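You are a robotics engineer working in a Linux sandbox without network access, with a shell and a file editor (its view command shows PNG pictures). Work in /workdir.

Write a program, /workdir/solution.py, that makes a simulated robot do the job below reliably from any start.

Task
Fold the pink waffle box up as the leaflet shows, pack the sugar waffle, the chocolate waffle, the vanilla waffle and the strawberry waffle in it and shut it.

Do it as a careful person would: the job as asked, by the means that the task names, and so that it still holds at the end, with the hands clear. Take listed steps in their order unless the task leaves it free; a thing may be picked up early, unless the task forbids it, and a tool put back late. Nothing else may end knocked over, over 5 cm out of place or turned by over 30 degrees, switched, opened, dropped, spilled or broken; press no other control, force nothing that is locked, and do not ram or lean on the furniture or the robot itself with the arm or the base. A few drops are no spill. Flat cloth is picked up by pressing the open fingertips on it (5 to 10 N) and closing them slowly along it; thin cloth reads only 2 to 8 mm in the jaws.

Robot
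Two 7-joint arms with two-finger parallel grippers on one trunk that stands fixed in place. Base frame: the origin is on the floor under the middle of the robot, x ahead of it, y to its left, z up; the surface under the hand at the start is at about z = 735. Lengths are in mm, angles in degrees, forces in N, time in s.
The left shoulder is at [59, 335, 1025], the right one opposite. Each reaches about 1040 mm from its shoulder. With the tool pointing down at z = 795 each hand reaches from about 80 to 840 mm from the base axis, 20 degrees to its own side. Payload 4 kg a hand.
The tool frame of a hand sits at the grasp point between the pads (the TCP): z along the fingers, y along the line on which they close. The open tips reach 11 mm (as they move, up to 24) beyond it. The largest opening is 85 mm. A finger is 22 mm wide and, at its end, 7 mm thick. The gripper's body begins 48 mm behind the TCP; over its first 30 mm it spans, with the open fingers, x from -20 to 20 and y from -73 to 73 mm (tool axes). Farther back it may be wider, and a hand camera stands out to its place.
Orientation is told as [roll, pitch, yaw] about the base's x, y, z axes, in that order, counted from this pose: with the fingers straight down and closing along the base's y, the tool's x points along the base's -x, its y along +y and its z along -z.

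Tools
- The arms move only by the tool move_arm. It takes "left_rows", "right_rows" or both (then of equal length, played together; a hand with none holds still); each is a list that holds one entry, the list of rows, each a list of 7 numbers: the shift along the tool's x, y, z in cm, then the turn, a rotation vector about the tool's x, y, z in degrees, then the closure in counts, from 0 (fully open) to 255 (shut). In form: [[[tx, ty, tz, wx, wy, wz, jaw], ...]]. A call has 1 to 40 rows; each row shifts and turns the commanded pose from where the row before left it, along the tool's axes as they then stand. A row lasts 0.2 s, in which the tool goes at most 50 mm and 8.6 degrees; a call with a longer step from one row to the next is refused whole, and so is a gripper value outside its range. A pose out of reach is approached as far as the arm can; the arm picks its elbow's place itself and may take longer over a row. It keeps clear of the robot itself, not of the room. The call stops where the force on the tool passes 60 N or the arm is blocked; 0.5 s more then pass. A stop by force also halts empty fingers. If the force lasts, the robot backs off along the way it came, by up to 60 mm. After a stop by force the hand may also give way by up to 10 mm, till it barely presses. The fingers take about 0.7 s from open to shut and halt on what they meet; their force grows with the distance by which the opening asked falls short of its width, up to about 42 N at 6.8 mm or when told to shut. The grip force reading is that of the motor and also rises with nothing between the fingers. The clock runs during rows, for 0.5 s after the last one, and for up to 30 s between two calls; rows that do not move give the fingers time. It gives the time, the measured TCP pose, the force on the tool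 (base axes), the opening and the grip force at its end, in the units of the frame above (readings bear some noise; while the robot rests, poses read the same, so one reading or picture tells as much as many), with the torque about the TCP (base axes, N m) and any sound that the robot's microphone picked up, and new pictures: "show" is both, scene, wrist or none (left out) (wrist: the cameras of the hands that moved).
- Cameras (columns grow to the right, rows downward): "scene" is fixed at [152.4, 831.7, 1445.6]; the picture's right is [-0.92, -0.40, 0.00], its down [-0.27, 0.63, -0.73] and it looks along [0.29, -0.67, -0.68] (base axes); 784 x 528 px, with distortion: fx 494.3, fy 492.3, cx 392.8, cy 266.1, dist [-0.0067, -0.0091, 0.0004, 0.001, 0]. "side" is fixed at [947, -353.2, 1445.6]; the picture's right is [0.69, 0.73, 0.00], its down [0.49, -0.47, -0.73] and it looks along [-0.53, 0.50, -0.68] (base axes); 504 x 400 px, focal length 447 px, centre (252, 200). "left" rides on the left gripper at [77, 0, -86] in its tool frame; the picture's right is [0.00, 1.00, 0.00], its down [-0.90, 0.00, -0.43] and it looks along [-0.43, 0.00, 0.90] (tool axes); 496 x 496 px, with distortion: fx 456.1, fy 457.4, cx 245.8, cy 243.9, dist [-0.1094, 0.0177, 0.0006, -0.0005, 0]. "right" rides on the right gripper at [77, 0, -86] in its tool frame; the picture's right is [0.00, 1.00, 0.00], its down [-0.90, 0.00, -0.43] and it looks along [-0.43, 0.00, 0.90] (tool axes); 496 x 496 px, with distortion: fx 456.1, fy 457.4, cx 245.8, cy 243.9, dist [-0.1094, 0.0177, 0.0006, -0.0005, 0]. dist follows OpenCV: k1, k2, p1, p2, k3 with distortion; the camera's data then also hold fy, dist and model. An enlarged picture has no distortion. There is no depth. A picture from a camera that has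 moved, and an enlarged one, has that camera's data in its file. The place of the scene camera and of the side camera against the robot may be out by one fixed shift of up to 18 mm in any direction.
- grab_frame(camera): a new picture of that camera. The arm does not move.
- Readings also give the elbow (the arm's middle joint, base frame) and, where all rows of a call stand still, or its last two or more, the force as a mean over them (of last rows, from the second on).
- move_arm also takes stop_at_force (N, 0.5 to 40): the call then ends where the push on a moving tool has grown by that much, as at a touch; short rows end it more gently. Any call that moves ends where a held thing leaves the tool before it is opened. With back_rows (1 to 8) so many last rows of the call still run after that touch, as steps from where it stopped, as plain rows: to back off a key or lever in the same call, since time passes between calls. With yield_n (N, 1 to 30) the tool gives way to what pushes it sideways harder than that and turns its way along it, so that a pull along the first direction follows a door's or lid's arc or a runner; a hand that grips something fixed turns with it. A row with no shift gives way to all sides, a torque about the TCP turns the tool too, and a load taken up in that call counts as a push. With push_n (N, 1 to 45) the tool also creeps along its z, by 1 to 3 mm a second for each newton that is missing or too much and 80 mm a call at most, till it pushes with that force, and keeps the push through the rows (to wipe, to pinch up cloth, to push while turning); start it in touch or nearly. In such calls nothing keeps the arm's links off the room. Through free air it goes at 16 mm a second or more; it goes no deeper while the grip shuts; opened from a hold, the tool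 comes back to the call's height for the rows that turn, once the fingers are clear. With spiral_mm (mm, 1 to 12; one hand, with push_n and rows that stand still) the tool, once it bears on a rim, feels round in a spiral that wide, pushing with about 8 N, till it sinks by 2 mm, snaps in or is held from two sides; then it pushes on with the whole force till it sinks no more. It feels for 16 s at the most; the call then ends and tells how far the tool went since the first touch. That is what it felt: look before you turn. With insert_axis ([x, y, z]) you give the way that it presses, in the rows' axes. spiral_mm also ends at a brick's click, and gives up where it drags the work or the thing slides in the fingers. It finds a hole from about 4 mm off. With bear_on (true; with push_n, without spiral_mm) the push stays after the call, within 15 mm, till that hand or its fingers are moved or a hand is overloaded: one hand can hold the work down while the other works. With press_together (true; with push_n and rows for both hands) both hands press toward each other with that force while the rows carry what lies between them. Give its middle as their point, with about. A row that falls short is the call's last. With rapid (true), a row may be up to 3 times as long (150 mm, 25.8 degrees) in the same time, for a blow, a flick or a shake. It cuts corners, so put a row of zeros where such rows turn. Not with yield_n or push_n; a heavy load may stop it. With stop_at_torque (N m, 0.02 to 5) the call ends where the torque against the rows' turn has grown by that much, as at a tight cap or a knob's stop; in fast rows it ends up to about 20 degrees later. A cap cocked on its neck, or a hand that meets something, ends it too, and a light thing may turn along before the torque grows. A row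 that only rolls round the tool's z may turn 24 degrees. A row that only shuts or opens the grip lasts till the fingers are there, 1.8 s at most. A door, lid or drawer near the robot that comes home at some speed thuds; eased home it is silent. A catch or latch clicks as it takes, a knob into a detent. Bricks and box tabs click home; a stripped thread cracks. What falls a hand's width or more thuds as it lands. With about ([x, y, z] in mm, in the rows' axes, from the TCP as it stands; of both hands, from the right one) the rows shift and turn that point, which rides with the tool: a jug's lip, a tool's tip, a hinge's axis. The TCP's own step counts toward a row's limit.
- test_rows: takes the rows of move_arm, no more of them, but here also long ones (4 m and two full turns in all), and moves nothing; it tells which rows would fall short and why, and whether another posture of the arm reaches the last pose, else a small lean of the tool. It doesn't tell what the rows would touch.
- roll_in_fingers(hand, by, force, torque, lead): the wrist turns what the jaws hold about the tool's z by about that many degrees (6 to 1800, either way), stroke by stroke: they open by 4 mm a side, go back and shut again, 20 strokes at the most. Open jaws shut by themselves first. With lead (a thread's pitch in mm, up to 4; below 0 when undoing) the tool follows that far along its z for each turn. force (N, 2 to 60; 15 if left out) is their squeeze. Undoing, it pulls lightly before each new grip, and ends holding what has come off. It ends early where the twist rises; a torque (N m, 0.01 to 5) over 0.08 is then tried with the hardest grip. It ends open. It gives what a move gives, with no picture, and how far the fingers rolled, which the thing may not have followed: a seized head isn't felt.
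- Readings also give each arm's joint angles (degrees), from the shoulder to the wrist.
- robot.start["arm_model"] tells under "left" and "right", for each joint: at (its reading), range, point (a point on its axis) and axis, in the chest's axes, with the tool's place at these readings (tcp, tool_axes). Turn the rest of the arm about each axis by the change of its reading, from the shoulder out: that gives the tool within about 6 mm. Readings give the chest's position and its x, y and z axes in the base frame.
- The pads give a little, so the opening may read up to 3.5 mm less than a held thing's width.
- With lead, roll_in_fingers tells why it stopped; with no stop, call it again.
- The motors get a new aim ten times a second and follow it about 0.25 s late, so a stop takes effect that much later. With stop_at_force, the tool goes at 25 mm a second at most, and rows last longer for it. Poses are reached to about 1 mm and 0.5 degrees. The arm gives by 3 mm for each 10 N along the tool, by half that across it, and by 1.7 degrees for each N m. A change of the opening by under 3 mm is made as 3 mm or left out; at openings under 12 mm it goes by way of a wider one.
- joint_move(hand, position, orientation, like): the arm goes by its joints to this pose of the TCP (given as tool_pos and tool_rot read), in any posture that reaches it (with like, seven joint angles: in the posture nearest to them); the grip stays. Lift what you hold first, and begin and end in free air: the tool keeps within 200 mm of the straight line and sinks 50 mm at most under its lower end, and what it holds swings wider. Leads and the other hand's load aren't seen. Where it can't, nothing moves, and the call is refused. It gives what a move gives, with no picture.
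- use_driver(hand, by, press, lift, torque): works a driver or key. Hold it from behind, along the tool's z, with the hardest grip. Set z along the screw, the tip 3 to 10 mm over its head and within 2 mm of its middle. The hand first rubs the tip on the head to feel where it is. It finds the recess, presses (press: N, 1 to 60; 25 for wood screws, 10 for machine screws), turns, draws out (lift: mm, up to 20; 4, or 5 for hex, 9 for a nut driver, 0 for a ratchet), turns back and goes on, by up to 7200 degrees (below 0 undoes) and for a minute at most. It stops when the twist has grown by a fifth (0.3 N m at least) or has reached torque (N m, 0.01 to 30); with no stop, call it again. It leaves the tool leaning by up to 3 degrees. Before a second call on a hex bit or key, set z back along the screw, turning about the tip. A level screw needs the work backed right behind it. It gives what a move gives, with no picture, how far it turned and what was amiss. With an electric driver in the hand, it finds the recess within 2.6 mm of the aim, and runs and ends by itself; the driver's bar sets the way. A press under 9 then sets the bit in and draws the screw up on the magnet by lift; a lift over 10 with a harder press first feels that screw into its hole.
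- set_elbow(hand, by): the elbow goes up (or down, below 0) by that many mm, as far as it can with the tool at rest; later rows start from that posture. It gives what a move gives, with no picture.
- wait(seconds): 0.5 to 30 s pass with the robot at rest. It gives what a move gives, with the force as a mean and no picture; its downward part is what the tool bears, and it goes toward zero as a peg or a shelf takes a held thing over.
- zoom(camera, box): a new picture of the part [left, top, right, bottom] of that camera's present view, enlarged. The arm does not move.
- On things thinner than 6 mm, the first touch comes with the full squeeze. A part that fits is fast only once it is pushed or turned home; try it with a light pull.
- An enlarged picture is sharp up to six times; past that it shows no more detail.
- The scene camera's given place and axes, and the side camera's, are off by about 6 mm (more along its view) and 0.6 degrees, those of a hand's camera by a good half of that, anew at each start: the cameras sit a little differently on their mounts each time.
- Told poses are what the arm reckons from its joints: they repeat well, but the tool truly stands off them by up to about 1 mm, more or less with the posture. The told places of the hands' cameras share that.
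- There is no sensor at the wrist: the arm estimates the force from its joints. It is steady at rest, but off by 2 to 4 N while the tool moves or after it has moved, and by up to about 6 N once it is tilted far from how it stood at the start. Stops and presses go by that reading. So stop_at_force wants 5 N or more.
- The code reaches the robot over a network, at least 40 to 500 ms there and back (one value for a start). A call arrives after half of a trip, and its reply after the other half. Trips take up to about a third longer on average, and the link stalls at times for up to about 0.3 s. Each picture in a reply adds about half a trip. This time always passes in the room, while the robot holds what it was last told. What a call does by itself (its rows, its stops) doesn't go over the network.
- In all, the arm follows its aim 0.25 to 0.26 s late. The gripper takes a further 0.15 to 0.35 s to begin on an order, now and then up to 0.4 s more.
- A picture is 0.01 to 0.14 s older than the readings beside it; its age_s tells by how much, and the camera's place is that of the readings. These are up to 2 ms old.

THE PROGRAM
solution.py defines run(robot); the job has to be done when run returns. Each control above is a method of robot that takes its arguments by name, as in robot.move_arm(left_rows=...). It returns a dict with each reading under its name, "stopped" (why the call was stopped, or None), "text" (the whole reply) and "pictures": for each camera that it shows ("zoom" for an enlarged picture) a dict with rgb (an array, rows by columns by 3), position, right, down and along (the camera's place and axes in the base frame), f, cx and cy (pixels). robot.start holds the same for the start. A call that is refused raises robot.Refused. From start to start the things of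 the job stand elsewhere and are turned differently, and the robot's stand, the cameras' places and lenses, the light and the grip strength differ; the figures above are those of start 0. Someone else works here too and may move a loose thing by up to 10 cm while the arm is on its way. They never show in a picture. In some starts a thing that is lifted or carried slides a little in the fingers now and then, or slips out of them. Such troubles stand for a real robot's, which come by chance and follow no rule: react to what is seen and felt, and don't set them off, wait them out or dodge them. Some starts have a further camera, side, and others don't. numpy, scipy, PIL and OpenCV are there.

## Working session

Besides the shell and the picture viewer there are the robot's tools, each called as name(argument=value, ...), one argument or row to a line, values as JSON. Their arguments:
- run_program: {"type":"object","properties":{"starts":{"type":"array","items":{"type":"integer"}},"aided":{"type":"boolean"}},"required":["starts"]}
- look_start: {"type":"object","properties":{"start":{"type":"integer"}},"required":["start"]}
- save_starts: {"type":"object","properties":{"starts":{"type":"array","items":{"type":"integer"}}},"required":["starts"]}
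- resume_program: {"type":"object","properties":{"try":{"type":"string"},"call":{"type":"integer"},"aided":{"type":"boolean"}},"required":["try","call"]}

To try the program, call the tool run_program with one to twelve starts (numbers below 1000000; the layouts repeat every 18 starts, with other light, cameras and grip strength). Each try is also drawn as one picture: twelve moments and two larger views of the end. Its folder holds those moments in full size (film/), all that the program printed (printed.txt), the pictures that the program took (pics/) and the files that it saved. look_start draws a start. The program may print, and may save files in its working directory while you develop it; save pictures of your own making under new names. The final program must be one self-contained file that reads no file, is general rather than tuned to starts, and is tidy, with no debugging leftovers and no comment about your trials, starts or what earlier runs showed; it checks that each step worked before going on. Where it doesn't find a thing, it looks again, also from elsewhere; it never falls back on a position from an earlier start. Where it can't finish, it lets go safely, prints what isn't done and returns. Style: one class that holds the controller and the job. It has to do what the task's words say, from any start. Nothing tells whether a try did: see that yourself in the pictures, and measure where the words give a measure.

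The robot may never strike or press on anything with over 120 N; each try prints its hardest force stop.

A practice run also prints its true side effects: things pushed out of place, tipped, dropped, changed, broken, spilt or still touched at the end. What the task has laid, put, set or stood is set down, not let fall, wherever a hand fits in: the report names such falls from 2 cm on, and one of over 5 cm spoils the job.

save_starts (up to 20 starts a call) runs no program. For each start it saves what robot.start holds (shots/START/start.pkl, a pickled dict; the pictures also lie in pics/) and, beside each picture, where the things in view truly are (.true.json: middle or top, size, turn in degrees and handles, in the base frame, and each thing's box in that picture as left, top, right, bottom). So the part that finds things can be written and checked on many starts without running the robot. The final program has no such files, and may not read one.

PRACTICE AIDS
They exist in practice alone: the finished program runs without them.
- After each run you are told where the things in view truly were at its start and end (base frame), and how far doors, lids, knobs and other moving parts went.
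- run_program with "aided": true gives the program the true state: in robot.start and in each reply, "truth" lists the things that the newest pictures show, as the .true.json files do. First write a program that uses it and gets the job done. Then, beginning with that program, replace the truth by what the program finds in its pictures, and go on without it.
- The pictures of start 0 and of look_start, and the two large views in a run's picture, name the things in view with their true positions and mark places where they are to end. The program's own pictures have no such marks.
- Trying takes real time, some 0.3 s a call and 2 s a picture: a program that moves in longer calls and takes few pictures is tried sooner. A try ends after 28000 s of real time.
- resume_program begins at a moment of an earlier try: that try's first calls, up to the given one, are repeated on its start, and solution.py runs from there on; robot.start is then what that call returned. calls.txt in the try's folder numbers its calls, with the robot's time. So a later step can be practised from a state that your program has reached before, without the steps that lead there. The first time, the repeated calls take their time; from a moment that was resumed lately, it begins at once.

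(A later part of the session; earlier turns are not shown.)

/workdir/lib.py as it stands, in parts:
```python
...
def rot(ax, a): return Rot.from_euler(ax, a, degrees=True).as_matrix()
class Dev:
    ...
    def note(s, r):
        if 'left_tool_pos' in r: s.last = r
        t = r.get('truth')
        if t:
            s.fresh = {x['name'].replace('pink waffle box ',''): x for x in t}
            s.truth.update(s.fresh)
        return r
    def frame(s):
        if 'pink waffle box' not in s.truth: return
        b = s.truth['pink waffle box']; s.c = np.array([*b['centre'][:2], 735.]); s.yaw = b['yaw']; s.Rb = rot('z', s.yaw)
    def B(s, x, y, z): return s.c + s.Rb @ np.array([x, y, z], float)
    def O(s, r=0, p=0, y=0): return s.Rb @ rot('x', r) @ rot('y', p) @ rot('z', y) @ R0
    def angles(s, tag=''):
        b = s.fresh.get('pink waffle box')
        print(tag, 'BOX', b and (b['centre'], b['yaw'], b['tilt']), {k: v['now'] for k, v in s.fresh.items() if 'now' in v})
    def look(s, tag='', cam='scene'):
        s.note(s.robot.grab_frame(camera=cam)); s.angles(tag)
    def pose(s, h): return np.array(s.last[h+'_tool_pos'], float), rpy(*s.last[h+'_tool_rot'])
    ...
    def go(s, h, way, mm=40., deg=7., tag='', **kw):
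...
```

```bash
cd /workdir; grep -v BOX runs/004_start1/printed.txt | cut -c1-260; ls runs/004_start1/pics | grep png | tr '\n' ' '
```

```text
[1.8] above left p_box [169.5  49.7  44. ] cmd-p [0.5 0.3 1. ] rpy [-0.2  0.   0.1] F [-2.2  0.1  0.5] w 0.0 g 26.3 q [0.8, 49.3, -26.8, 90.5, 27.7, 46.8, 147.2] 
[5.8] above right p_box [-41.1 -50.5  45.7] cmd-p [ 1.1  0.5 -0.7] rpy [-0.1 -0.1 -0.1] F [-0.1  0.3  0.2] w 0.0 g 26.5 q [30.0, 57.3, -50.5, 90.7, 50.6, 57.3, 77.3] 
[8.1] touch right p_box [-40.6 -50.6  26.7] cmd-p [  0.6   0.6 -16.7] rpy [-0.1 -0.1 -0.1] F [-0.4 -0.1  1.4] w 0.0 g 22.6 q [30.5, 58.8, -49.0, 91.2, 52.0, 55.2, 76.4] stopped in row 9 (right hand): the force on the tool changed by as much as was asked; the c
[9.3] press right p_box [-40.7 -50.6  26.4] cmd-p [0.1 0.  0.3] rpy [ 0.  -0.2 -0.1] F [-1.5 -4.2 14.1] w 0.0 g 23.3 q [30.6, 58.8, -48.9, 91.2, 52.1, 55.1, 76.3] 
[11.9] touch left p_box [168.5  49.7  23.7] cmd-p [  1.5   0.3 -13.7] rpy [-0.1  0.   0.1] F [-0.3  0.1  1.1] w 0.0 g 26.7 q [1.3, 51.2, -25.9, 91.2, 28.9, 44.4, 146.2] stopped in row 10 (left hand): the force on the tool changed by as much as was asked; the c
[13.1] still left p_box [168.7  49.7  23.8] cmd-p [-0.2 -0.  -0.1] rpy [-0.1 -0.1  0.1] F [-0.2  0.2  0.6] w 0.0 g 26.4 q [1.3, 51.2, -25.8, 91.2, 28.9, 44.3, 146.2] 
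[13.9] ease left p_box [171.3  49.7  24.5] cmd-p [-1.3  0.3 -0.2] rpy [-0.2 -0.1  0.1] F [-0.4  0.4  0.3] w 0.0 g 26.4 q [1.3, 51.4, -25.9, 90.7, 28.9, 44.6, 146.4] 
[16.1] edge left p_box [164.7  49.9  25.1] cmd-p [-1.7  0.1 -0.8] rpy [-0.2 -0.3  0.1] F [2.  0.  0.4] w 0.0 g 22.9 q [1.2, 50.6, -25.8, 92.3, 29.1, 43.6, 145.7] 
[17.5] a10 left p_box [163.3  49.9  32.5] cmd-p [-0.7  0.1 -0.2] rpy [-0.1 -0.1  0.1] F [-0.5  0.1  0.3] w 0.0 g 26.7 q [0.9, 49.9, -26.3, 92.3, 28.7, 44.5, 146.0] 
[19.1] a20 left p_box [161.7  50.1  39.6] cmd-p [-1.1 -0.1  0.4] rpy [-0.1  0.   0.1] F [-1.   0.1 -0.9] w 0.0 g 26.6 q [0.7, 49.1, -26.7, 92.4, 28.4, 45.3, 146.2] 
[21.3] a40 left p_box [153.3  49.8  53.5] cmd-p [-0.8  0.2  0.4] rpy [-0.2 -0.1  0.1] F [-0.5 -0.2 -0.8] w 0.0 g 26.3 q [0.2, 47.1, -27.5, 93.8, 27.9, 46.0, 146.0] 
[23.4] a60 left p_box [141.8  50.2  51.6] cmd-p [-1.5 -0.2  0.6] rpy [-0.1  0.   0.1] F [ 0.2 -1.6 -0.2] w 0.0 g 26.8 q [0.2, 46.2, -27.4, 96.3, 28.2, 44.4, 145.1] 
[26.4] a90 left p_box [118.2  50.   56.9] cmd-p [-0.9 -0.  -0.4] rpy [-0.1 -0.1  0.1] F [ 0.3 -0.4 -1.1] w 0.0 g 26.1 q [-0.1, 43.7, -27.7, 100.9, 28.3, 42.3, 143.5] 
[28.2] back left p_box [171.1  50.   59.3] cmd-p [-1.1  0.  -0.5] rpy [-0.2  0.   0.1] F [-0.2 -1.  -0.6] w 0.0 g 26.3 q [-0.1, 48.4, -28.5, 89.6, 27.8, 49.2, 147.2] 
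000_left.png 000_right.png 000_scene.png 000_side.png 006_left.png 006_scene.png 009_scene.png 010_scene.png 011_scene.png 012_scene.png 013_scene.png 014_scene.png 015_scene.png 018_scene.png 
```

View /workdir/runs/004_start1/film.png

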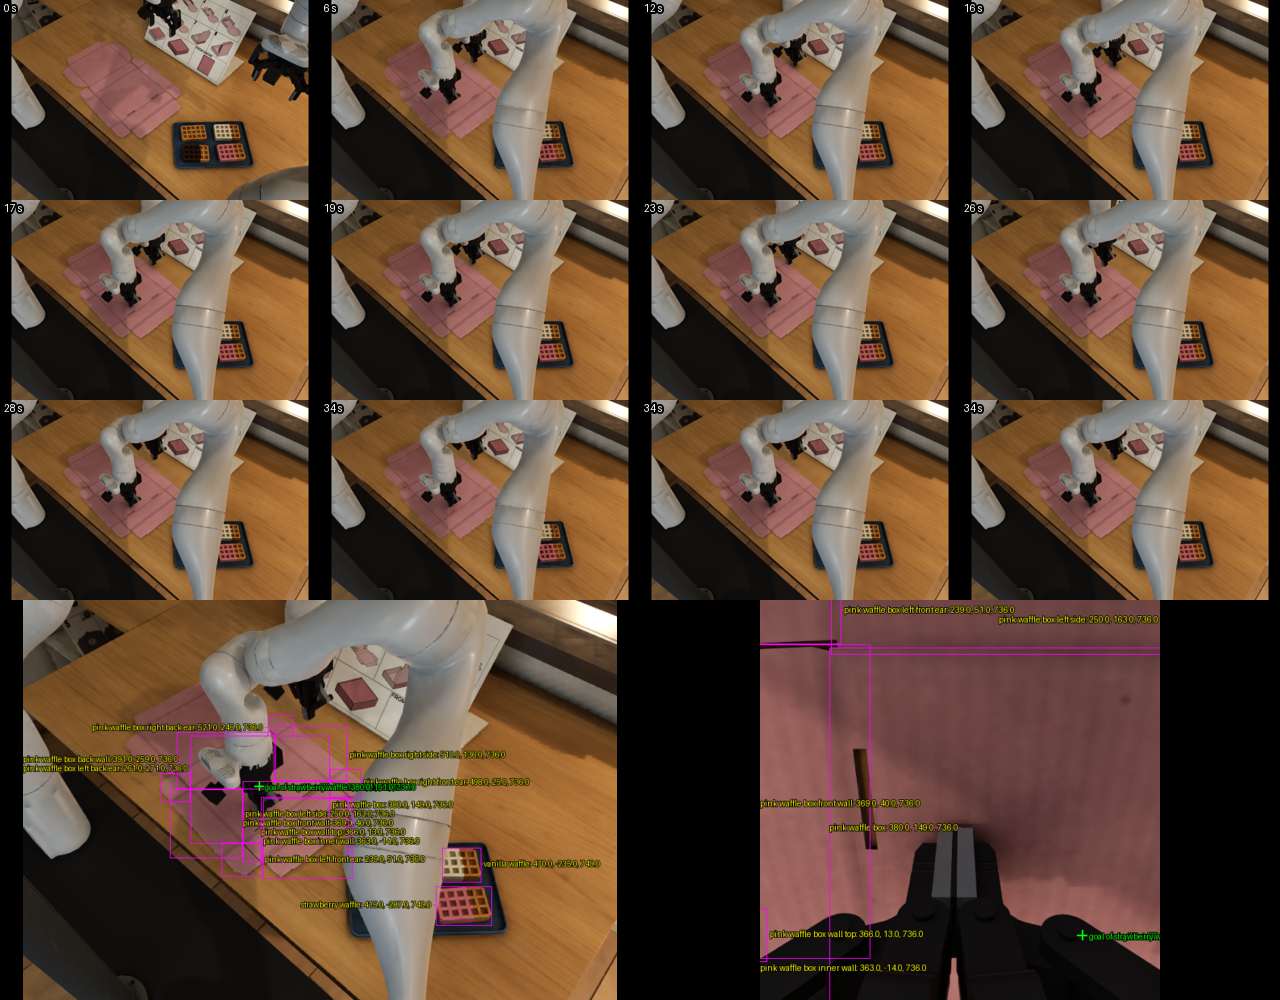

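```bash
cd /workdir; cat > exp.py <<'EOF'
def run(robot):
    d = Dev(robot); B, O = d.B, d.O
    d.look('start', 'left'); d.frame()
    d.go('left', [(B(168, 50, 23.3), O())], tag='down')
    for x in (166, 164.5, 163, 161.5):
        d.go('left', [(B(x, 50, 23.3), O())], mm=1, tag=f'edge{x}')
    for a in (3, 6, 10, 20, 40, 60, 90):
        r = 44.5
        d.go('left', [(B(106.3+r*np.cos(np.radians(a))+11, 50, 23.3+r*np.sin(np.radians(a))*(1 if a<50 else .7)), O())], mm=2, tag=f'a{a}', show='wrist')
    d.go('left', [(B(170, 50, 58), O())], mm=10, tag='back', show='wrist')
    d.note(robot.wait(seconds=5)); d.look('later', 'left')
EOF
cat lib.py exp.py > solution.py; cat runs/004_start1/calls.txt | head -8
```

```text
1 1.8 s move_arm
2 5.8 s move_arm
3 8.1 s move_arm
4 9.3 s move_arm
5 11.9 s move_arm
6 13.1 s move_arm
7 13.9 s move_arm
8 16.1 s move_arm
```

resume_program(
  try="runs/004_start1",
  call=6,
  aided=true,
)

```text
start 1: the program ran to its end; ended at 38 s after 16 calls; force stops 0; side effects: waffle box is still touched; picture: runs/005_start1/film.png
truly, at the start (base frame, mm): pink waffle box middle [380.0, 149.0, 736.0], turned -6.0 degrees; sugar waffle middle [392.0, -152.0, 749.0], turned 135.0 degrees; pink waffle box inside top [380.0, 150.0, 737.0], turned -6.0 degrees; chocolate waffle middle [336.0, -204.0, 749.0], turned 130.0 degrees; vanilla waffle middle [470.0, -235.0, 749.0], turned 132.0 degrees; strawberry waffle middle [415.0, -287.0, 749.0], turned 136.0 degrees; pink waffle box right side middle [510.0, 136.0, 736.0], turned to 0.0 degrees (shut 90.0, open 0.0); waffle box leaflet middle [738.0, 118.0, 868.0], turned -92.0 degrees; pink waffle box right front ear middle [498.0, 24.0, 736.0], turned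 to -0.0 degrees (shut 90.0, open 0.0); pink waffle box right back ear middle [521.0, 244.0, 736.0], turned to 0.0 degrees (shut 90.0, open 0.0); pink waffle box front wall middle [368.0, 39.0, 736.0], turned to -0.0 degrees (shut 90.0, open 0.0); pink waffle box wall top middle [366.0, 13.0, 736.0], turned to -0.0 degrees (shut 90.0, open 0.0); pink waffle box back wall middle [391.0, 258.0, 736.0], turned to -0.0 degrees (shut 90.0, open 0.0); pink waffle box inner wall middle [363.0, -14.0, 736.0], turned to -0.0 degrees (shut 90.0, open 0.0); pink waffle box right lid wing middle [523.0, 354.0, 736.0], turned to 0.0 degrees (shut 90.0, open 0.0); waffle tray middle [403.0, -219.0, 741.0], turned 43.0 degrees
truly, at the end (base frame, mm): pink waffle box middle [379.0, 150.0, 736.0], turned -5.0 degrees; sugar waffle middle [392.0, -152.0, 749.0], turned 135.0 degrees; pink waffle box inside top [379.0, 152.0, 737.0], turned -5.0 degrees; chocolate waffle middle [336.0, -204.0, 749.0], turned 130.0 degrees; vanilla waffle middle [470.0, -235.0, 749.0], turned 132.0 degrees; strawberry waffle middle [415.0, -287.0, 749.0], turned 136.0 degrees; pink waffle box front wall middle [369.0, 41.0, 736.0], turned to 0.0 degrees (shut 90.0, open 0.0); pink waffle box right side middle [509.0, 138.0, 737.0], turned to 1.2 degrees (shut 90.0, open 0.0); pink waffle box right back ear middle [519.0, 247.0, 737.0], turned to 0.0 degrees (shut 90.0, open 0.0); pink waffle box wall top middle [366.0, 14.0, 736.0], turned to -0.0 degrees (shut 90.0, open 0.0); pink waffle box left side middle [249.0, 163.0, 736.0], turned to 0.0 degrees (shut 90.0, open 0.0); pink waffle box left front ear middle [239.0, 51.0, 736.0], turned to 0.0 degrees (shut 90.0, open 0.0); pink waffle box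 inner wall middle [364.0, -13.0, 736.0], turned to -0.0 degrees (shut 90.0, open 0.0); pink waffle box back wall middle [389.0, 260.0, 736.0], turned to 0.0 degrees (shut 90.0, open 0.0); pink waffle box right front ear middle [498.0, 27.0, 737.0], turned to 0.0 degrees (shut 90.0, open 0.0); pink waffle box left back ear middle [260.0, 271.0, 736.0], turned to 0.0 degrees (shut 90.0, open 0.0)
truly, parts that move: pink waffle box right side turns from 90 (shut) to 0 (open) degrees: 0 at the start, 0 to 1.4 on the way, 1.2 at the end; pink waffle box right front ear turns from 90 (shut) to 0 (open) degrees: -0 at the start, -0 to -0 on the way, 0 at the end; pink waffle box right back ear turns from 90 (shut) to 0 (open) degrees: 0 at the start, 0 to 0 on the way, 0 at the end; pink waffle box front wall turns from 90 (shut) to 0 (open) degrees: -0 at the start, -0 to -0 on the way, 0 at the end; pink waffle box wall top turns from 90 (shut) to 0 (open) degrees: -0 at the start, -0 to -0 on the way, -0 at the end; pink waffle box back wall turns from 90 (shut) to 0 (open) degrees: -0 at the start, -0 to -0 on the way, 0 at the end; pink waffle box inner wall turns from 90 (shut) to 0 (open) degrees: -0 at the start, -0 to -0 on the way, -0 at the end; pink waffle box right lid wing turns from 90 (shut) to 0 (open) degrees: 0 at the start, 0 to 0 on the way, 0 at the end
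2, 'front wall': 0.0, 'right back ear': 0.0, 'wall top': -0.0, 'left side': 0.0, 'left front ear': 0.0, 'inner wall': -0.0, 'right front ear': 0.0, 'back wall': 0.0, 'right lid wing': 0.0}
[23.3] a20 left p_box [159.9  49.8  38.5] cmd-p [-0.8  0.2  0. ] rpy [-0.1 -0.1  0.1] F [ 0.  -1.  -0.4] w 0.0 g 26.1 q [0.8, 49.0, -26.7, 92.8, 28.5, 44.9, 146.0] 
a20 BOX ([379.0, 150.0, 736.0], -5.0, 0) {'right side': 1.2, 'front wall': 0.0, 'right back ear': 0.0, 'wall top': -0.0, 'left side': 0.0, 'left front ear': 0.0, 'inner wall': -0.0, 'right front ear': 0.0, 'back wall': 0.0, 'right lid wing': 0.0}
[25.5] a40 left p_box [152.1  50.7  52.2] cmd-p [-0.7 -0.7 -0.3] rpy [-0.1 -0.1  0.1] F [-0.7 -0.8 -0.4] w 0.0 g 26.6 q [0.2, 47.1, -27.4, 94.1, 27.9, 45.7, 146.0] 
a40 BOX ([379.0, 150.0, 736.0], -5.0, 0) {'right side': 1.2, 'front wall': 0.0, 'right back ear': 0.0, 'wall top': -0.0, 'left side': 0.0, 'left front ear': 0.0, 'inner wall': -0.0, 'back wall': 0.0, 'right front ear': 0.0, 'right lid wing': 0.0}
[27.3] a60 left p_box [140.   50.7  50.4] cmd-p [-0.4 -0.7 -0.1] rpy [-0.1 -0.1  0.1] F [-0.6 -0.6 -0.6] w 0.0 g 26.9 q [0.2, 46.2, -27.3, 96.7, 28.3, 44.0, 145.0] 
a60 BOX ([379.0, 150.0, 736.0], -5.0, 0) {'right side': 1.2, 'front wall': 0.0, 'right back ear': 0.0, 'wall top': -0.0, 'left side': 0.0, 'left front ear': 0.0, 'inner wall': -0.0, 'back wall': 0.0, 'right front ear': 0.0, 'right lid wing': 0.0}
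[30.3] a90 left p_box [117.5  50.5  54.5] cmd-p [-0.2 -0.5 -0. ] rpy [-0.1 -0.1  0.1] F [ 0.   0.5 -0.7] w 0.0 g 26.4 q [0.0, 43.8, -27.5, 101.2, 28.4, 41.9, 143.4] 
a90 BOX ([379.0, 150.0, 736.0], -5.0, 0) {'right side': 1.2, 'front wall': 0.0, 'right back ear': 0.0, 'wall top': -0.0, 'left side': 0.0, 'left front ear': 0.0, 'inner wall': -0.0, 'back wall': 0.0, 'right front ear': 0.0, 'right lid wing': 0.0}
[32.1] back left p_box [169.9  50.1  58.1] cmd-p [ 0.1 -0.1 -0.1] rpy [-0.2  0.   0.1] F [-0.4 -1.3  0.6] w 0.0 g 27.2 q [-0.1, 48.4, -28.4, 89.9, 27.9, 48.9, 147.1] 
back BOX ([379.0, 150.0, 736.0], -5.0, 0) {'front wall': 0.0, 'right side': 1.2, 'right back ear': 0.0, 'wall top': -0.0, 'left side': 0.0, 'left front ear': 0.0, 'inner wall': -0.0, 'back wall': 0.0, 'right front ear': 0.0, 'left back ear': 0.0}
later BOX ([379.0, 150.0, 736.0], -5.0, 0) {'front wall': 0.0, 'right side': 1.2, 'right back ear': 0.0, 'wall top': -0.0, 'left side': 0.0, 'left front ear': 0.0, 'inner wall': -0.0, 'back wall': 0.0, 'right front ear': 0.0, 'left back ear': 0.0}
```

```bash
cd /workdir; cat > p.sh <<'EOF'
#!/bin/bash
# print the log of the newest (or given) run compactly
d=${1:-$(ls -d runs/* | tail -1)}
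cut -c1-${2:-330} $d/printed.txt
EOF
chmod +x p.sh; ./p.sh runs/005_start1 125 | head -20
```

```text
start BOX ([380.0, 149.0, 736.0], -6.0, 0) {'right side': 0.0, 'right back ear': 0.0, 'front wall': 0.0, 'wall top': -0.0, 'l
[14.0] down left p_box [168.9  49.6  23.6] cmd-p [-0.9  0.4 -0.3] rpy [-0.1  0.   0.1] F [-0.2  0.2  0.7] w 0.0 g 26.2 q [1.3
[15.2] edge166 left p_box [166.8  50.2  23.6] cmd-p [-0.8 -0.2 -0.3] rpy [-0.1 -0.1  0.1] F [0.6 0.5 2.8] w 0.0 g 26.5 q [1.3
[16.1] edge164.5 left p_box [165.8  49.9  23.6] cmd-p [-1.3  0.1 -0.3] rpy [-0.1 -0.1  0.1] F [0.4 0.6 3.9] w 0.0 g 27.0 q [1
[17.1] edge163 left p_box [164.7  50.   23.7] cmd-p [-1.7  0.  -0.4] rpy [-0.1 -0.2  0.1] F [1.7 1.1 3.6] w 0.0 g 23.1 q [1.3
[18.1] edge161.5 left p_box [164.5  50.2  23.8] cmd-p [-3.  -0.2 -0.5] rpy [-0.2 -0.5  0.1] F [4.3 1.1 2.8] w 0.0 g 22.8 q [1
[19.1] a3 left p_box [163.6  51.4  25. ] cmd-p [-1.9 -1.4  0.6] rpy [-0.1 -0.4  0.1] F [4.1 1.9 0. ] w 0.0 g 23.2 q [1.2, 50.
a3 BOX ([379.0, 150.0, 736.0], -6.0, 0) {'right side': 1.4, 'right back ear': 0.0, 'front wall': 0.0, 'wall top': -0.0, 'left
[20.9] a6 left p_box [162.5  50.6  28.2] cmd-p [-0.9 -0.6 -0.2] rpy [-0.2  0.   0.1] F [-0.8 -0.6  0.2] w 0.0 g 26.6 q [1.0, 
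a6 BOX ([379.0, 150.0, 736.0], -5.0, 0) {'right side': 1.2, 'right back ear': 0.0, 'front wall': 0.0, 'wall top': -0.0, 'left
[21.9] a10 left p_box [162.  50.  31.] cmd-p [-0.8 -0.   0. ] rpy [-0.2 -0.1  0.1] F [-1.3 -0.9 -0.2] w 0.0 g 26.3 q [1.0, 49
a10 BOX ([379.0, 150.0, 736.0], -5.0, 0) {'right side': 1.2, 'front wall': 0.0, 'right back ear': 0.0, 'wall top': -0.0, 'lef
[23.3] a20 left p_box [159.9  49.8  38.5] cmd-p [-0.8  0.2  0. ] rpy [-0.1 -0.1  0.1] F [ 0.  -1.  -0.4] w 0.0 g 26.1 q [0.8,
a20 BOX ([379.0, 150.0, 736.0], -5.0, 0) {'right side': 1.2, 'front wall': 0.0, 'right back ear': 0.0, 'wall top': -0.0, 'lef
[25.5] a40 left p_box [152.1  50.7  52.2] cmd-p [-0.7 -0.7 -0.3] rpy [-0.1 -0.1  0.1] F [-0.7 -0.8 -0.4] w 0.0 g 26.6 q [0.2,
a40 BOX ([379.0, 150.0, 736.0], -5.0, 0) {'right side': 1.2, 'front wall': 0.0, 'right back ear': 0.0, 'wall top': -0.0, 'lef
[27.3] a60 left p_box [140.   50.7  50.4] cmd-p [-0.4 -0.7 -0.1] rpy [-0.1 -0.1  0.1] F [-0.6 -0.6 -0.6] w 0.0 g 26.9 q [0.2,
a60 BOX ([379.0, 150.0, 736.0], -5.0, 0) {'right side': 1.2, 'front wall': 0.0, 'right back ear': 0.0, 'wall top': -0.0, 'lef
[30.3] a90 left p_box [117.5  50.5  54.5] cmd-p [-0.2 -0.5 -0. ] rpy [-0.1 -0.1  0.1] F [ 0.   0.5 -0.7] w 0.0 g 26.4 q [0.0,
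a90 BOX ([379.0, 150.0, 736.0], -5.0, 0) {'right side': 1.2, 'front wall': 0.0, 'right back ear': 0.0, 'wall top': -0.0, 'lef
```

```bash
cd /workdir; cat > exp.py <<'EOF'
def run(robot):
    d = Dev(robot); B, O = d.B, d.O
    d.go('left', [(B(170, 0, 150), O(), 255), (B(170, 0, 35), O())], tag='above')
    d.go('right', [(B(-40, 0, 250), O(), 255), (B(-40, 0, 35), O())], tag='above')
    d.go('right', [(B(-40, 0, 10), O())], mm=3, stop_at_force=6, tag='touch')
    d.go('right', [(None, None)]*3, push_n=35, bear_on=True, tag='press')
    d.go('left', [(B(170, 0, 10), O())], mm=3, stop_at_force=6, tag='touch')
    z = d.pose('left')[0][2]-735-.3
    d.go('left', [(B(170, 0, z), O())], tag='down')
    for x in (165, 162, 159, 156):
        d.go('left', [(B(x, 0, z), O())], mm=1, tag=f'edge{x}')
    for a in (3, 6, 10, 20, 40, 60, 90):
        r = 39 if a < 20 else 43
        d.go('left', [(B(106.3+r*np.cos(np.radians(a))+11, 0, z+r*np.sin(np.radians(a))*(1 if a<50 else .7)), O())], mm=2, tag=f'a{a}', show='wrist')
    d.go('left', [(B(170, 0, 58), O())], mm=10, tag='back', show='wrist')
    d.note(robot.wait(seconds=5)); d.look('later', 'left')
EOF
sed -i "s/{k: v\['now'\] for k, v in s.fresh.items() if 'now' in v})/{k: v['now'] for k, v in s.fresh.items() if abs(v.get('now', 0)) > .3})/" lib.py
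cat lib.py exp.py > solution.py
```

```text
(no output)
```

run_program(
  starts=[1],
  aided=true,
)

```text
start 1: the program ran to its end; ended at 36 s after 20 calls; force stops 0; side effects: waffle box is still touched; picture: runs/006_start1/film.png
truly, at the start (base frame, mm): pink waffle box middle [380.0, 149.0, 736.0], turned -6.0 degrees; sugar waffle middle [392.0, -152.0, 749.0], turned 135.0 degrees; pink waffle box inside top [380.0, 150.0, 737.0], turned -6.0 degrees; chocolate waffle middle [336.0, -204.0, 749.0], turned 130.0 degrees; vanilla waffle middle [470.0, -235.0, 749.0], turned 132.0 degrees; strawberry waffle middle [415.0, -287.0, 749.0], turned 136.0 degrees; pink waffle box right side middle [510.0, 136.0, 736.0], turned to 0.0 degrees (shut 90.0, open 0.0); waffle box leaflet middle [738.0, 118.0, 868.0], turned -92.0 degrees; pink waffle box right front ear middle [498.0, 24.0, 736.0], turned to -0.0 degrees (shut 90.0, open 0.0); pink waffle box right back ear middle [521.0, 244.0, 736.0], turned to 0.0 degrees (shut 90.0, open 0.0); pink waffle box front wall middle [368.0, 39.0, 736.0], turned to -0.0 degrees (shut 90.0, open 0.0); pink waffle box wall top middle [366.0, 13.0, 736.0], turned to -0.0 degrees (shut 90.0, open 0.0); pink waffle box back wall middle [391.0, 258.0, 736.0], turned to -0.0 degrees (shut 90.0, open 0.0); pink waffle box inner wall middle [363.0, -14.0, 736.0], turned to -0.0 degrees (shut 90.0, open 0.0); pink waffle box right lid wing middle [523.0, 354.0, 736.0], turned to 0.0 degrees (shut 90.0, open 0.0); waffle tray middle [403.0, -219.0, 741.0], turned 43.0 degrees
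truly, at the end (base frame, mm): pink waffle box middle [380.0, 151.0, 736.0], turned -6.0 degrees; sugar waffle middle [392.0, -152.0, 749.0], turned 135.0 degrees; pink waffle box inside top [380.0, 153.0, 737.0], turned -6.0 degrees; chocolate waffle middle [336.0, -204.0, 749.0], turned 130.0 degrees; vanilla waffle middle [470.0, -235.0, 749.0], turned 132.0 degrees; strawberry waffle middle [415.0, -287.0, 749.0], turned 136.0 degrees; pink waffle box right side middle [510.0, 138.0, 736.0], turned to 0.0 degrees (shut 90.0, open 0.0); pink waffle box left side middle [250.0, 165.0, 736.0], turned to 0.0 degrees (shut 90.0, open 0.0); pink waffle box front wall middle [369.0, 42.0, 736.0], turned to 0.0 degrees (shut 90.0, open 0.0); pink waffle box back wall middle [391.0, 261.0, 736.0], turned to 0.0 degrees (shut 90.0, open 0.0); pink waffle box right front ear middle [498.0, 27.0, 736.0], turned to -0.0 degrees (shut 90.0, open 0.0); pink waffle box right back ear middle [521.0, 247.0, 736.0], turned to 0.0 degrees (shut 90.0, open 0.0); pink waffle box wall top middle [366.0, 15.0, 736.0], turned to -0.0 degrees (shut 90.0, open 0.0); pink waffle box left back ear middle [261.0, 273.0, 736.0], turned to 0.0 degrees (shut 90.0, open 0.0); pink waffle box left front ear middle [239.0, 53.0, 736.0], turned to 0.0 degrees (shut 90.0, open 0.0); pink waffle box inner wall middle [363.0, -12.0, 736.0], turned to -0.0 degrees (shut 90.0, open 0.0)
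truly, parts that move: pink waffle box right side turns from 90 (shut) to 0 (open) degrees: 0 at the start, 0 to 8.8 on the way, 0 at the end; pink waffle box right front ear turns from 90 (shut) to 0 (open) degrees: -0 at the start, -0 to -0 on the way, -0 at the end; pink waffle box right back ear turns from 90 (shut) to 0 (open) degrees: 0 at the start, 0 to 0 on the way, 0 at the end; pink waffle box front wall turns from 90 (shut) to 0 (open) degrees: -0 at the start, -0 to -0 on the way, 0 at the end; pink waffle box wall top turns from 90 (shut) to 0 (open) degrees: -0 at the start, -0 to -0 on the way, -0 at the end; pink waffle box back wall turns from 90 (shut) to 0 (open) degrees: -0 at the start, -0 to -0 on the way, 0 at the end; pink waffle box inner wall turns from 90 (shut) to 0 (open) degrees: -0 at the start, -0 to -0 on the way, -0 at the end; pink waffle box right lid wing turns from 90 (shut) to 0 (open) degrees: 0 at the start, 0 to 0 on the way, 0 at the end
2] w 0.0 g 26.7 q [6.8, 52.4, -26.0, 88.3, 28.6, 46.0, 141.7] 
[13.3] edge165 left p_box [165.7   0.8  23.7] cmd-p [-0.7 -0.8 -0.3] rpy [-0.1 -0.1  0.1] F [0.8 1.  2.4] w 0.0 g 26.7 q [6.8, 52.0, -25.9, 89.3, 28.8, 45.4, 141.3] 
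[14.5] edge162 left p_box [164.9   0.8  23.7] cmd-p [-2.9 -0.8 -0.3] rpy [-0.2 -0.4  0.1] F [4.1 0.2 0.6] w 0.0 g 23.0 q [6.8, 51.7, -25.8, 89.9, 29.0, 44.7, 141.0] 
[15.9] edge159 left p_box [164.7   0.7  24.7] cmd-p [-5.7 -0.7 -1.3] rpy [-0.2 -0.8  0.2] F [ 7.7 -0.1  0.3] w 0.0 g 23.1 q [6.9, 51.4, -25.7, 90.5, 29.2, 44.0, 140.6] 
[17.3] edge156 left p_box [164.3   1.4  25.4] cmd-p [-8.3 -1.4 -2. ] rpy [-0.3 -1.2  0.3] F [11.2 -0.1  0.2] w 0.0 g 23.3 q [6.9, 51.0, -25.6, 91.1, 29.4, 43.4, 140.3] 
[18.2] a3 left p_box [164.    1.6  27.2] cmd-p [-7.8 -1.6 -1.8] rpy [-0.2 -1.1  0.3] F [10.4  0.3 -0.2] w 0.0 g 23.3 q [6.8, 50.9, -25.7, 91.0, 29.3, 43.8, 140.4] 
a3 BOX ([380.0, 150.0, 736.0], -6.0, 0) {'right side': 3.9}
[19.3] a6 left p_box [163.8   1.5  28.9] cmd-p [-7.8 -1.5 -1.4] rpy [-0.2 -1.2  0.3] F [11.4  1.2 -0.8] w 0.0 g 22.8 q [6.8, 50.7, -25.7, 91.1, 29.3, 43.8, 140.3] 
a6 BOX ([380.0, 150.0, 736.0], -6.0, 0) {'right side': 5.8}
[20.3] a10 left p_box [163.4   1.8  31.3] cmd-p [-7.7 -1.8 -1.1] rpy [-0.2 -1.2  0.3] F [11.6  0.3 -1.4] w 0.0 g 23.1 q [6.8, 50.4, -25.9, 91.1, 29.2, 44.1, 140.3] 
a10 BOX ([380.0, 150.0, 736.0], -6.0, 0) {'right side': 8.8}
[21.9] a20 left p_box [158.2   0.5  38. ] cmd-p [-0.5 -0.5  0.1] rpy [-0.1 -0.1  0.1] F [-0.7 -0.8 -0.9] w 0.0 g 26.9 q [6.4, 50.0, -26.7, 90.6, 28.4, 46.1, 141.1] 
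a20 BOX ([379.0, 150.0, 736.0], -6.0, 0) {}
[24.1] a40 left p_box [150.7   0.8  51. ] cmd-p [-0.5 -0.8  0. ] rpy [-0.1 -0.1  0.1] F [-0.6 -2.1 -0.9] w 0.0 g 26.8 q [6.0, 48.2, -27.4, 91.8, 27.9, 46.8, 141.0] 
a40 BOX ([380.0, 151.0, 736.0], -6.0, 0) {}
[25.9] a60 left p_box [139.2   1.2  49.1] cmd-p [-0.4 -1.2  0.4] rpy [-0.1 -0.1  0.1] F [-0.6 -0.6 -1. ] w 0.0 g 26.6 q [6.1, 47.3, -27.3, 94.3, 28.2, 45.2, 139.9] 
a60 BOX ([380.0, 151.0, 736.0], -6.0, 0) {}
[28.7] a90 left p_box [117.    0.3  53.6] cmd-p [ 0.3 -0.3 -0.1] rpy [-0.1 -0.1  0.1] F [-0.5 -0.5 -1.5] w 0.0 g 26.6 q [6.2, 45.0, -27.5, 98.6, 28.3, 43.2, 138.1] 
a90 BOX ([380.0, 151.0, 736.0], -6.0, 0) {}
[30.6] back left p_box [170.5   0.5  57.2] cmd-p [-0.5 -0.5  0.8] rpy [-0.2  0.   0.1] F [-0.7 -0.5 -1.6] w 0.0 g 25.6 q [5.5, 49.6, -28.3, 87.3, 27.8, 50.2, 142.5] 
back BOX ([380.0, 151.0, 736.0], -6.0, 0) {}
later BOX ([380.0, 151.0, 736.0], -6.0, 0) {}
```

```bash
cd /workdir; ./p.sh "" 135
```

```text
[1.8] above left p_box [170.6  -0.3  34.9] cmd-p [-0.6  0.3  0.1] rpy [-0.1  0.   0.1] F [-2.   0.2  0.6] w 0.0 g 26.3 q [6.7, 51.3, -2
[6.0] above right p_box [-40.6  -0.   35.8] cmd-p [ 0.6  0.  -0.8] rpy [ 0.1  0.  -0.1] F [ 0.1  0.4 -0.2] w 0.0 g 26.5 q [35.3, 61.8, 
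[7.7] touch right p_box [-40.3  -0.8  26.7] cmd-p [  0.3   0.8 -16.7] rpy [ 0.   0.  -0.2] F [-0.3 -0.5  1.2] w 0.0 g 23.5 q [35.4, 62.
[8.8] press right p_box [-40.3  -0.7  26.2] cmd-p [ 0.  -0.1  0.5] rpy [ 0.1 -0.1 -0.2] F [ -3.5 -11.   30.6] w 0.0 g 23.3 q [35.5, 62.
[10.7] touch left p_box [168.8  -1.4  23.7] cmd-p [  1.2   1.4 -13.7] rpy [-0.1  0.   0.1] F [-1.1  0.7  0.2] w 0.0 g 26.7 q [7.0, 52.4
[11.6] down left p_box [170.2  -0.   23.8] cmd-p [-0.2  0.  -0.4] rpy [-0.2  0.   0.1] F [-1.2  0.1  2.2] w 0.0 g 26.7 q [6.8, 52.4, -2
[13.3] edge165 left p_box [165.7   0.8  23.7] cmd-p [-0.7 -0.8 -0.3] rpy [-0.1 -0.1  0.1] F [0.8 1.  2.4] w 0.0 g 26.7 q [6.8, 52.0, -2
[14.5] edge162 left p_box [164.9   0.8  23.7] cmd-p [-2.9 -0.8 -0.3] rpy [-0.2 -0.4  0.1] F [4.1 0.2 0.6] w 0.0 g 23.0 q [6.8, 51.7, -2
[15.9] edge159 left p_box [164.7   0.7  24.7] cmd-p [-5.7 -0.7 -1.3] rpy [-0.2 -0.8  0.2] F [ 7.7 -0.1  0.3] w 0.0 g 23.1 q [6.9, 51.4,
[17.3] edge156 left p_box [164.3   1.4  25.4] cmd-p [-8.3 -1.4 -2. ] rpy [-0.3 -1.2  0.3] F [11.2 -0.1  0.2] w 0.0 g 23.3 q [6.9, 51.0,
[18.2] a3 left p_box [164.    1.6  27.2] cmd-p [-7.8 -1.6 -1.8] rpy [-0.2 -1.1  0.3] F [10.4  0.3 -0.2] w 0.0 g 23.3 q [6.8, 50.9, -25.
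a3 BOX ([380.0, 150.0, 736.0], -6.0, 0) {'right side': 3.9}
[19.3] a6 left p_box [163.8   1.5  28.9] cmd-p [-7.8 -1.5 -1.4] rpy [-0.2 -1.2  0.3] F [11.4  1.2 -0.8] w 0.0 g 22.8 q [6.8, 50.7, -25.
a6 BOX ([380.0, 150.0, 736.0], -6.0, 0) {'right side': 5.8}
[20.3] a10 left p_box [163.4   1.8  31.3] cmd-p [-7.7 -1.8 -1.1] rpy [-0.2 -1.2  0.3] F [11.6  0.3 -1.4] w 0.0 g 23.1 q [6.8, 50.4, -25
a10 BOX ([380.0, 150.0, 736.0], -6.0, 0) {'right side': 8.8}
[21.9] a20 left p_box [158.2   0.5  38. ] cmd-p [-0.5 -0.5  0.1] rpy [-0.1 -0.1  0.1] F [-0.7 -0.8 -0.9] w 0.0 g 26.9 q [6.4, 50.0, -26
a20 BOX ([379.0, 150.0, 736.0], -6.0, 0) {}
[24.1] a40 left p_box [150.7   0.8  51. ] cmd-p [-0.5 -0.8  0. ] rpy [-0.1 -0.1  0.1] F [-0.6 -2.1 -0.9] w 0.0 g 26.8 q [6.0, 48.2, -27
a40 BOX ([380.0, 151.0, 736.0], -6.0, 0) {}
[25.9] a60 left p_box [139.2   1.2  49.1] cmd-p [-0.4 -1.2  0.4] rpy [-0.1 -0.1  0.1] F [-0.6 -0.6 -1. ] w 0.0 g 26.6 q [6.1, 47.3, -27
a60 BOX ([380.0, 151.0, 736.0], -6.0, 0) {}
[28.7] a90 left p_box [117.    0.3  53.6] cmd-p [ 0.3 -0.3 -0.1] rpy [-0.1 -0.1  0.1] F [-0.5 -0.5 -1.5] w 0.0 g 26.6 q [6.2, 45.0, -27
a90 BOX ([380.0, 151.0, 736.0], -6.0, 0) {}
[30.6] back left p_box [170.5   0.5  57.2] cmd-p [-0.5 -0.5  0.8] rpy [-0.2  0.   0.1] F [-0.7 -0.5 -1.6] w 0.0 g 25.6 q [5.5, 49.6, -2
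back BOX ([380.0, 151.0, 736.0], -6.0, 0) {}
later BOX ([380.0, 151.0, 736.0], -6.0, 0) {}
```

```bash
cd /workdir; cat > exp.py <<'EOF'
def run(robot):
    d = Dev(robot); B, O = d.B, d.O
    d.look('start', 'left'); d.c = np.array([380,149,735.]); d.yaw=-6; d.Rb=rot('z',-6)
    z = 23.4
    d.cmd['left'] = (B(156, 0, z), O())
    def arc(a, pre, lag=0): return B(106.3+47*np.cos(np.radians(a))+11-pre, 0, z+47*np.sin(np.radians(a))-lag)
    for a, pre, lag in ((10, 8, 0), (20, 8, 1), (30, 7, 2), (45, 4, 4), (60, 2, 8)):
        d.go('left', [(arc(a, pre, lag), O())], mm=2, tag=f'a{a}', show='wrist')
    for x, zz in ((125, 50), (118, 50), (170, 45)):
        d.go('left', [(B(x, 0, zz), O())], mm=3, tag=f'x{x}', show='wrist')
    d.note(robot.wait(seconds=5)); d.look('later', 'left')
    for x, zz in ((140, 35), (118, 50),(100, 60), (170, 45)):
        d.go('left', [(B(x, 0, zz), O())], mm=3, tag=f'x{x}', show='wrist')
    d.note(robot.wait(seconds=5)); d.look('later', 'left')
    d.note(robot.wait(seconds=30)); d.look('later', 'left')
EOF
cat lib.py exp.py > solution.py; cat runs/006_start1/calls.txt | head -12
```

```text
1 1.8 s move_arm
2 6.0 s move_arm
3 7.7 s move_arm
4 8.8 s move_arm
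5 10.7 s move_arm
6 11.6 s move_arm
7 13.3 s move_arm
8 14.5 s move_arm
9 15.9 s move_arm
10 17.3 s move_arm
11 18.2 s move_arm
12 19.3 s move_arm
```

resume_program(
  try="runs/006_start1",
  call=10,
  aided=true,
)

```text
start 1: the program ran to its end; ended at 87 s after 19 calls; force stops 0; side effects: waffle box is still touched; picture: runs/007_start1/film.png
truly, at the start (base frame, mm): pink waffle box middle [380.0, 149.0, 736.0], turned -6.0 degrees; sugar waffle middle [392.0, -152.0, 749.0], turned 135.0 degrees; pink waffle box inside top [380.0, 150.0, 737.0], turned -6.0 degrees; chocolate waffle middle [336.0, -204.0, 749.0], turned 130.0 degrees; vanilla waffle middle [470.0, -235.0, 749.0], turned 132.0 degrees; strawberry waffle middle [415.0, -287.0, 749.0], turned 136.0 degrees; pink waffle box right side middle [510.0, 136.0, 736.0], turned to 0.0 degrees (shut 90.0, open 0.0); waffle box leaflet middle [738.0, 118.0, 868.0], turned -92.0 degrees; pink waffle box right front ear middle [498.0, 24.0, 736.0], turned to -0.0 degrees (shut 90.0, open 0.0); pink waffle box right back ear middle [521.0, 244.0, 736.0], turned to 0.0 degrees (shut 90.0, open 0.0); pink waffle box front wall middle [368.0, 39.0, 736.0], turned to -0.0 degrees (shut 90.0, open 0.0); pink waffle box wall top middle [366.0, 13.0, 736.0], turned to -0.0 degrees (shut 90.0, open 0.0); pink waffle box back wall middle [391.0, 258.0, 736.0], turned to -0.0 degrees (shut 90.0, open 0.0); pink waffle box inner wall middle [363.0, -14.0, 736.0], turned to -0.0 degrees (shut 90.0, open 0.0); pink waffle box right lid wing middle [523.0, 354.0, 736.0], turned to 0.0 degrees (shut 90.0, open 0.0); waffle tray middle [403.0, -219.0, 741.0], turned 43.0 degrees
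truly, at the end (base frame, mm): pink waffle box middle [381.0, 153.0, 736.0], turned -6.0 degrees; sugar waffle middle [392.0, -152.0, 749.0], turned 135.0 degrees; pink waffle box inside top [381.0, 154.0, 737.0], turned -6.0 degrees; chocolate waffle middle [336.0, -204.0, 749.0], turned 130.0 degrees; vanilla waffle middle [470.0, -235.0, 749.0], turned 132.0 degrees; strawberry waffle middle [415.0, -287.0, 749.0], turned 136.0 degrees; pink waffle box right side middle [511.0, 139.0, 736.0], turned to 0.1 degrees (shut 90.0, open 0.0); pink waffle box left side middle [251.0, 166.0, 736.0], turned to 0.0 degrees (shut 90.0, open 0.0); pink waffle box front wall middle [369.0, 43.0, 736.0], turned to 0.0 degrees (shut 90.0, open 0.0); pink waffle box back wall middle [392.0, 262.0, 736.0], turned to 0.0 degrees (shut 90.0, open 0.0); pink waffle box right front ear middle [499.0, 28.0, 736.0], turned to -0.0 degrees (shut 90.0, open 0.0); pink waffle box right back ear middle [522.0, 248.0, 736.0], turned to -0.0 degrees (shut 90.0, open 0.0); pink waffle box wall top middle [367.0, 17.0, 736.0], turned to -0.0 degrees (shut 90.0, open 0.0); pink waffle box left back ear middle [262.0, 275.0, 736.0], turned to 0.0 degrees (shut 90.0, open 0.0); pink waffle box left front ear middle [239.0, 55.0, 736.0], turned to -0.0 degrees (shut 90.0, open 0.0); pink waffle box inner wall middle [364.0, -10.0, 736.0], turned to -0.0 degrees (shut 90.0, open 0.0)
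truly, parts that move: pink waffle box right side turns from 90 (shut) to 0 (open) degrees: 0 at the start, 0 to 10.3 on the way, 0.1 at the end; pink waffle box right front ear turns from 90 (shut) to 0 (open) degrees: -0 at the start, -0 to -0 on the way, -0 at the end; pink waffle box right back ear turns from 90 (shut) to 0 (open) degrees: 0 at the start, 0 to 0 on the way, -0 at the end; pink waffle box front wall turns from 90 (shut) to 0 (open) degrees: -0 at the start, -0 to -0 on the way, 0 at the end; pink waffle box wall top turns from 90 (shut) to 0 (open) degrees: -0 at the start, -0 to -0 on the way, -0 at the end; pink waffle box back wall turns from 90 (shut) to 0 (open) degrees: -0 at the start, -0 to -0 on the way, 0 at the end; pink waffle box inner wall turns from 90 (shut) to 0 (open) degrees: -0 at the start, -0 to -0 on the way, -0 at the end; pink waffle box right lid wing turns from 90 (shut) to 0 (open) degrees: 0 at the start, 0 to 0 on the way, 0 at the end
0, 150.0, 736.0], -6.0, 0) {'right side': 10.3}
[20.4] a20 left p_box [153.2   0.6  37.7] cmd-p [ 0.3 -0.6  0.8] rpy [-0.1  0.   0.1] F [-0.5 -0.3 -0.6] w 0.0 g 27.0 q [6.5, 49.6, -26.7, 91.6, 28.4, 45.6, 140.7] 
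a20 BOX ([380.0, 150.0, 736.0], -6.0, 0) {}
[21.8] a30 left p_box [151.6   0.3  44.3] cmd-p [-0.6 -0.3  0.6] rpy [-0.1 -0.1  0.1] F [-1.2 -0.6 -0.5] w 0.0 g 26.1 q [6.3, 48.9, -27.0, 91.8, 28.1, 46.1, 140.8] 
a30 BOX ([380.0, 151.0, 736.0], -6.0, 0) {}
[23.4] a45 left p_box [146.6   1.2  52.3] cmd-p [-0.  -1.2  0.3] rpy [-0.1 -0.1  0.1] F [ 0.1 -1.3 -0.5] w 0.0 g 26.7 q [6.0, 47.7, -27.5, 92.6, 27.8, 46.5, 140.7] 
a45 BOX ([380.0, 151.0, 736.0], -6.0, 0) {}
[25.0] a60 left p_box [139.4   0.9  55.3] cmd-p [-0.6 -0.9  0.8] rpy [-0.1 -0.1  0.1] F [-0.4 -1.4 -0.3] w 0.0 g 26.3 q [5.9, 46.8, -27.6, 94.0, 27.8, 46.0, 140.2] 
a60 BOX ([380.0, 151.0, 736.0], -6.0, 0) {}
[26.8] x125 left p_box [126.1   0.8  49.6] cmd-p [-1.1 -0.8  0.4] rpy [-0.1 -0.1  0.1] F [-0.4 -0.1 -1.6] w 0.0 g 26.3 q [6.2, 46.2, -27.3, 97.0, 28.3, 43.8, 138.8] 
x125 BOX ([380.0, 151.0, 736.0], -6.0, 0) {}
[28.1] x118 left p_box [118.3   0.3  49.6] cmd-p [-0.3 -0.3  0.4] rpy [-0.1 -0.1  0.1] F [ 0.3 -1.4 -1.5] w 0.0 g 26.9 q [6.4, 45.5, -27.2, 98.5, 28.5, 42.9, 138.1] 
x118 BOX ([380.0, 151.0, 736.0], -6.0, 0) {}
[32.3] x170 left p_box [171.    0.5  44. ] cmd-p [-1.  -0.5  1. ] rpy [-0.1  0.   0.1] F [-0.9 -1.   0.3] w 0.0 g 26.8 q [5.9, 50.8, -27.7, 87.5, 28.4, 48.7, 142.0] 
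x170 BOX ([380.0, 151.0, 736.0], -6.0, 0) {}
later BOX ([380.0, 151.0, 736.0], -6.0, 0) {}
[40.8] x140 left p_box [141.    1.1  34.2] cmd-p [-1.  -1.1  0.8] rpy [-0.1 -0.1  0.1] F [-0.1 -0.1  0.1] w 0.0 g 26.9 q [6.3, 49.1, -27.0, 94.3, 29.5, 43.8, 139.0] 
x140 BOX ([380.0, 151.0, 736.0], -6.0, 0) {}
[43.2] x118 left p_box [118.9   1.   49.2] cmd-p [-0.9 -1.   0.8] rpy [-0.1 -0.1  0.1] F [-0.1  0.4  0.4] w 0.0 g 26.4 q [5.9, 45.8, -27.8, 98.4, 29.1, 43.1, 137.7] 
x118 BOX ([380.0, 152.0, 736.0], -6.0, 0) {}
[45.2] x100 left p_box [101.9   0.9  59.1] cmd-p [-1.9 -0.9  0.9] rpy [-0.1 -0.1  0.1] F [ 1.9 -0.7 -0.6] w 0.0 g 25.8 q [6.6, 43.0, -27.1, 101.5, 27.4, 42.1, 137.8] 
x100 BOX ([380.0, 152.0, 736.0], -6.0, 0) {}
[50.6] x170 left p_box [171.3   0.7  44.8] cmd-p [-1.3 -0.7  0.2] rpy [-0.1  0.   0.1] F [-0.4 -0.9  0. ] w 0.0 g 26.5 q [6.1, 50.7, -27.2, 87.5, 27.9, 48.7, 142.4] 
x170 BOX ([380.0, 152.0, 736.0], -6.0, 0) {}
later BOX ([380.0, 152.0, 736.0], -6.0, 0) {}
later BOX ([381.0, 153.0, 736.0], -6.0, 0) {}
```

```bash
cd /workdir; ./p.sh "" 135 | head -4; ls runs/007_start1/pics | grep png | tr '\n' ' '; python3 -c "
from PIL import Image
import glob
fs=sorted(glob.glob('runs/007_start1/pics/*left.png'))
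W=Image.new('RGB',(1488,496))
for i,f in enumerate(fs[1:4]): W.paste(Image.open(f),(496*i,0))
W.save('view/a.png')"
```

```text
start BOX ([380.0, 150.0, 736.0], -6.0, 0) {'right side': 1.7}
[18.9] a10 left p_box [163.3   1.5  32.6] cmd-p [-7.8 -1.5 -1. ] rpy [-0.2 -1.2  0.3] F [12.1  1.2 -1.1] w 0.0 g 23.1 q [6.7, 50.3, -25
a10 BOX ([380.0, 150.0, 736.0], -6.0, 0) {'right side': 10.3}
[20.4] a20 left p_box [153.2   0.6  37.7] cmd-p [ 0.3 -0.6  0.8] rpy [-0.1  0.   0.1] F [-0.5 -0.3 -0.6] w 0.0 g 27.0 q [6.5, 49.6, -26
015_left.png 016_left.png 017_left.png 018_left.png 019_left.png 021_left.png 022_left.png 023_left.png 024_left.png 028_left.png 029_left.png 030_left.png 032_left.png 033_left.png 037_left.png 040_left.png 
```

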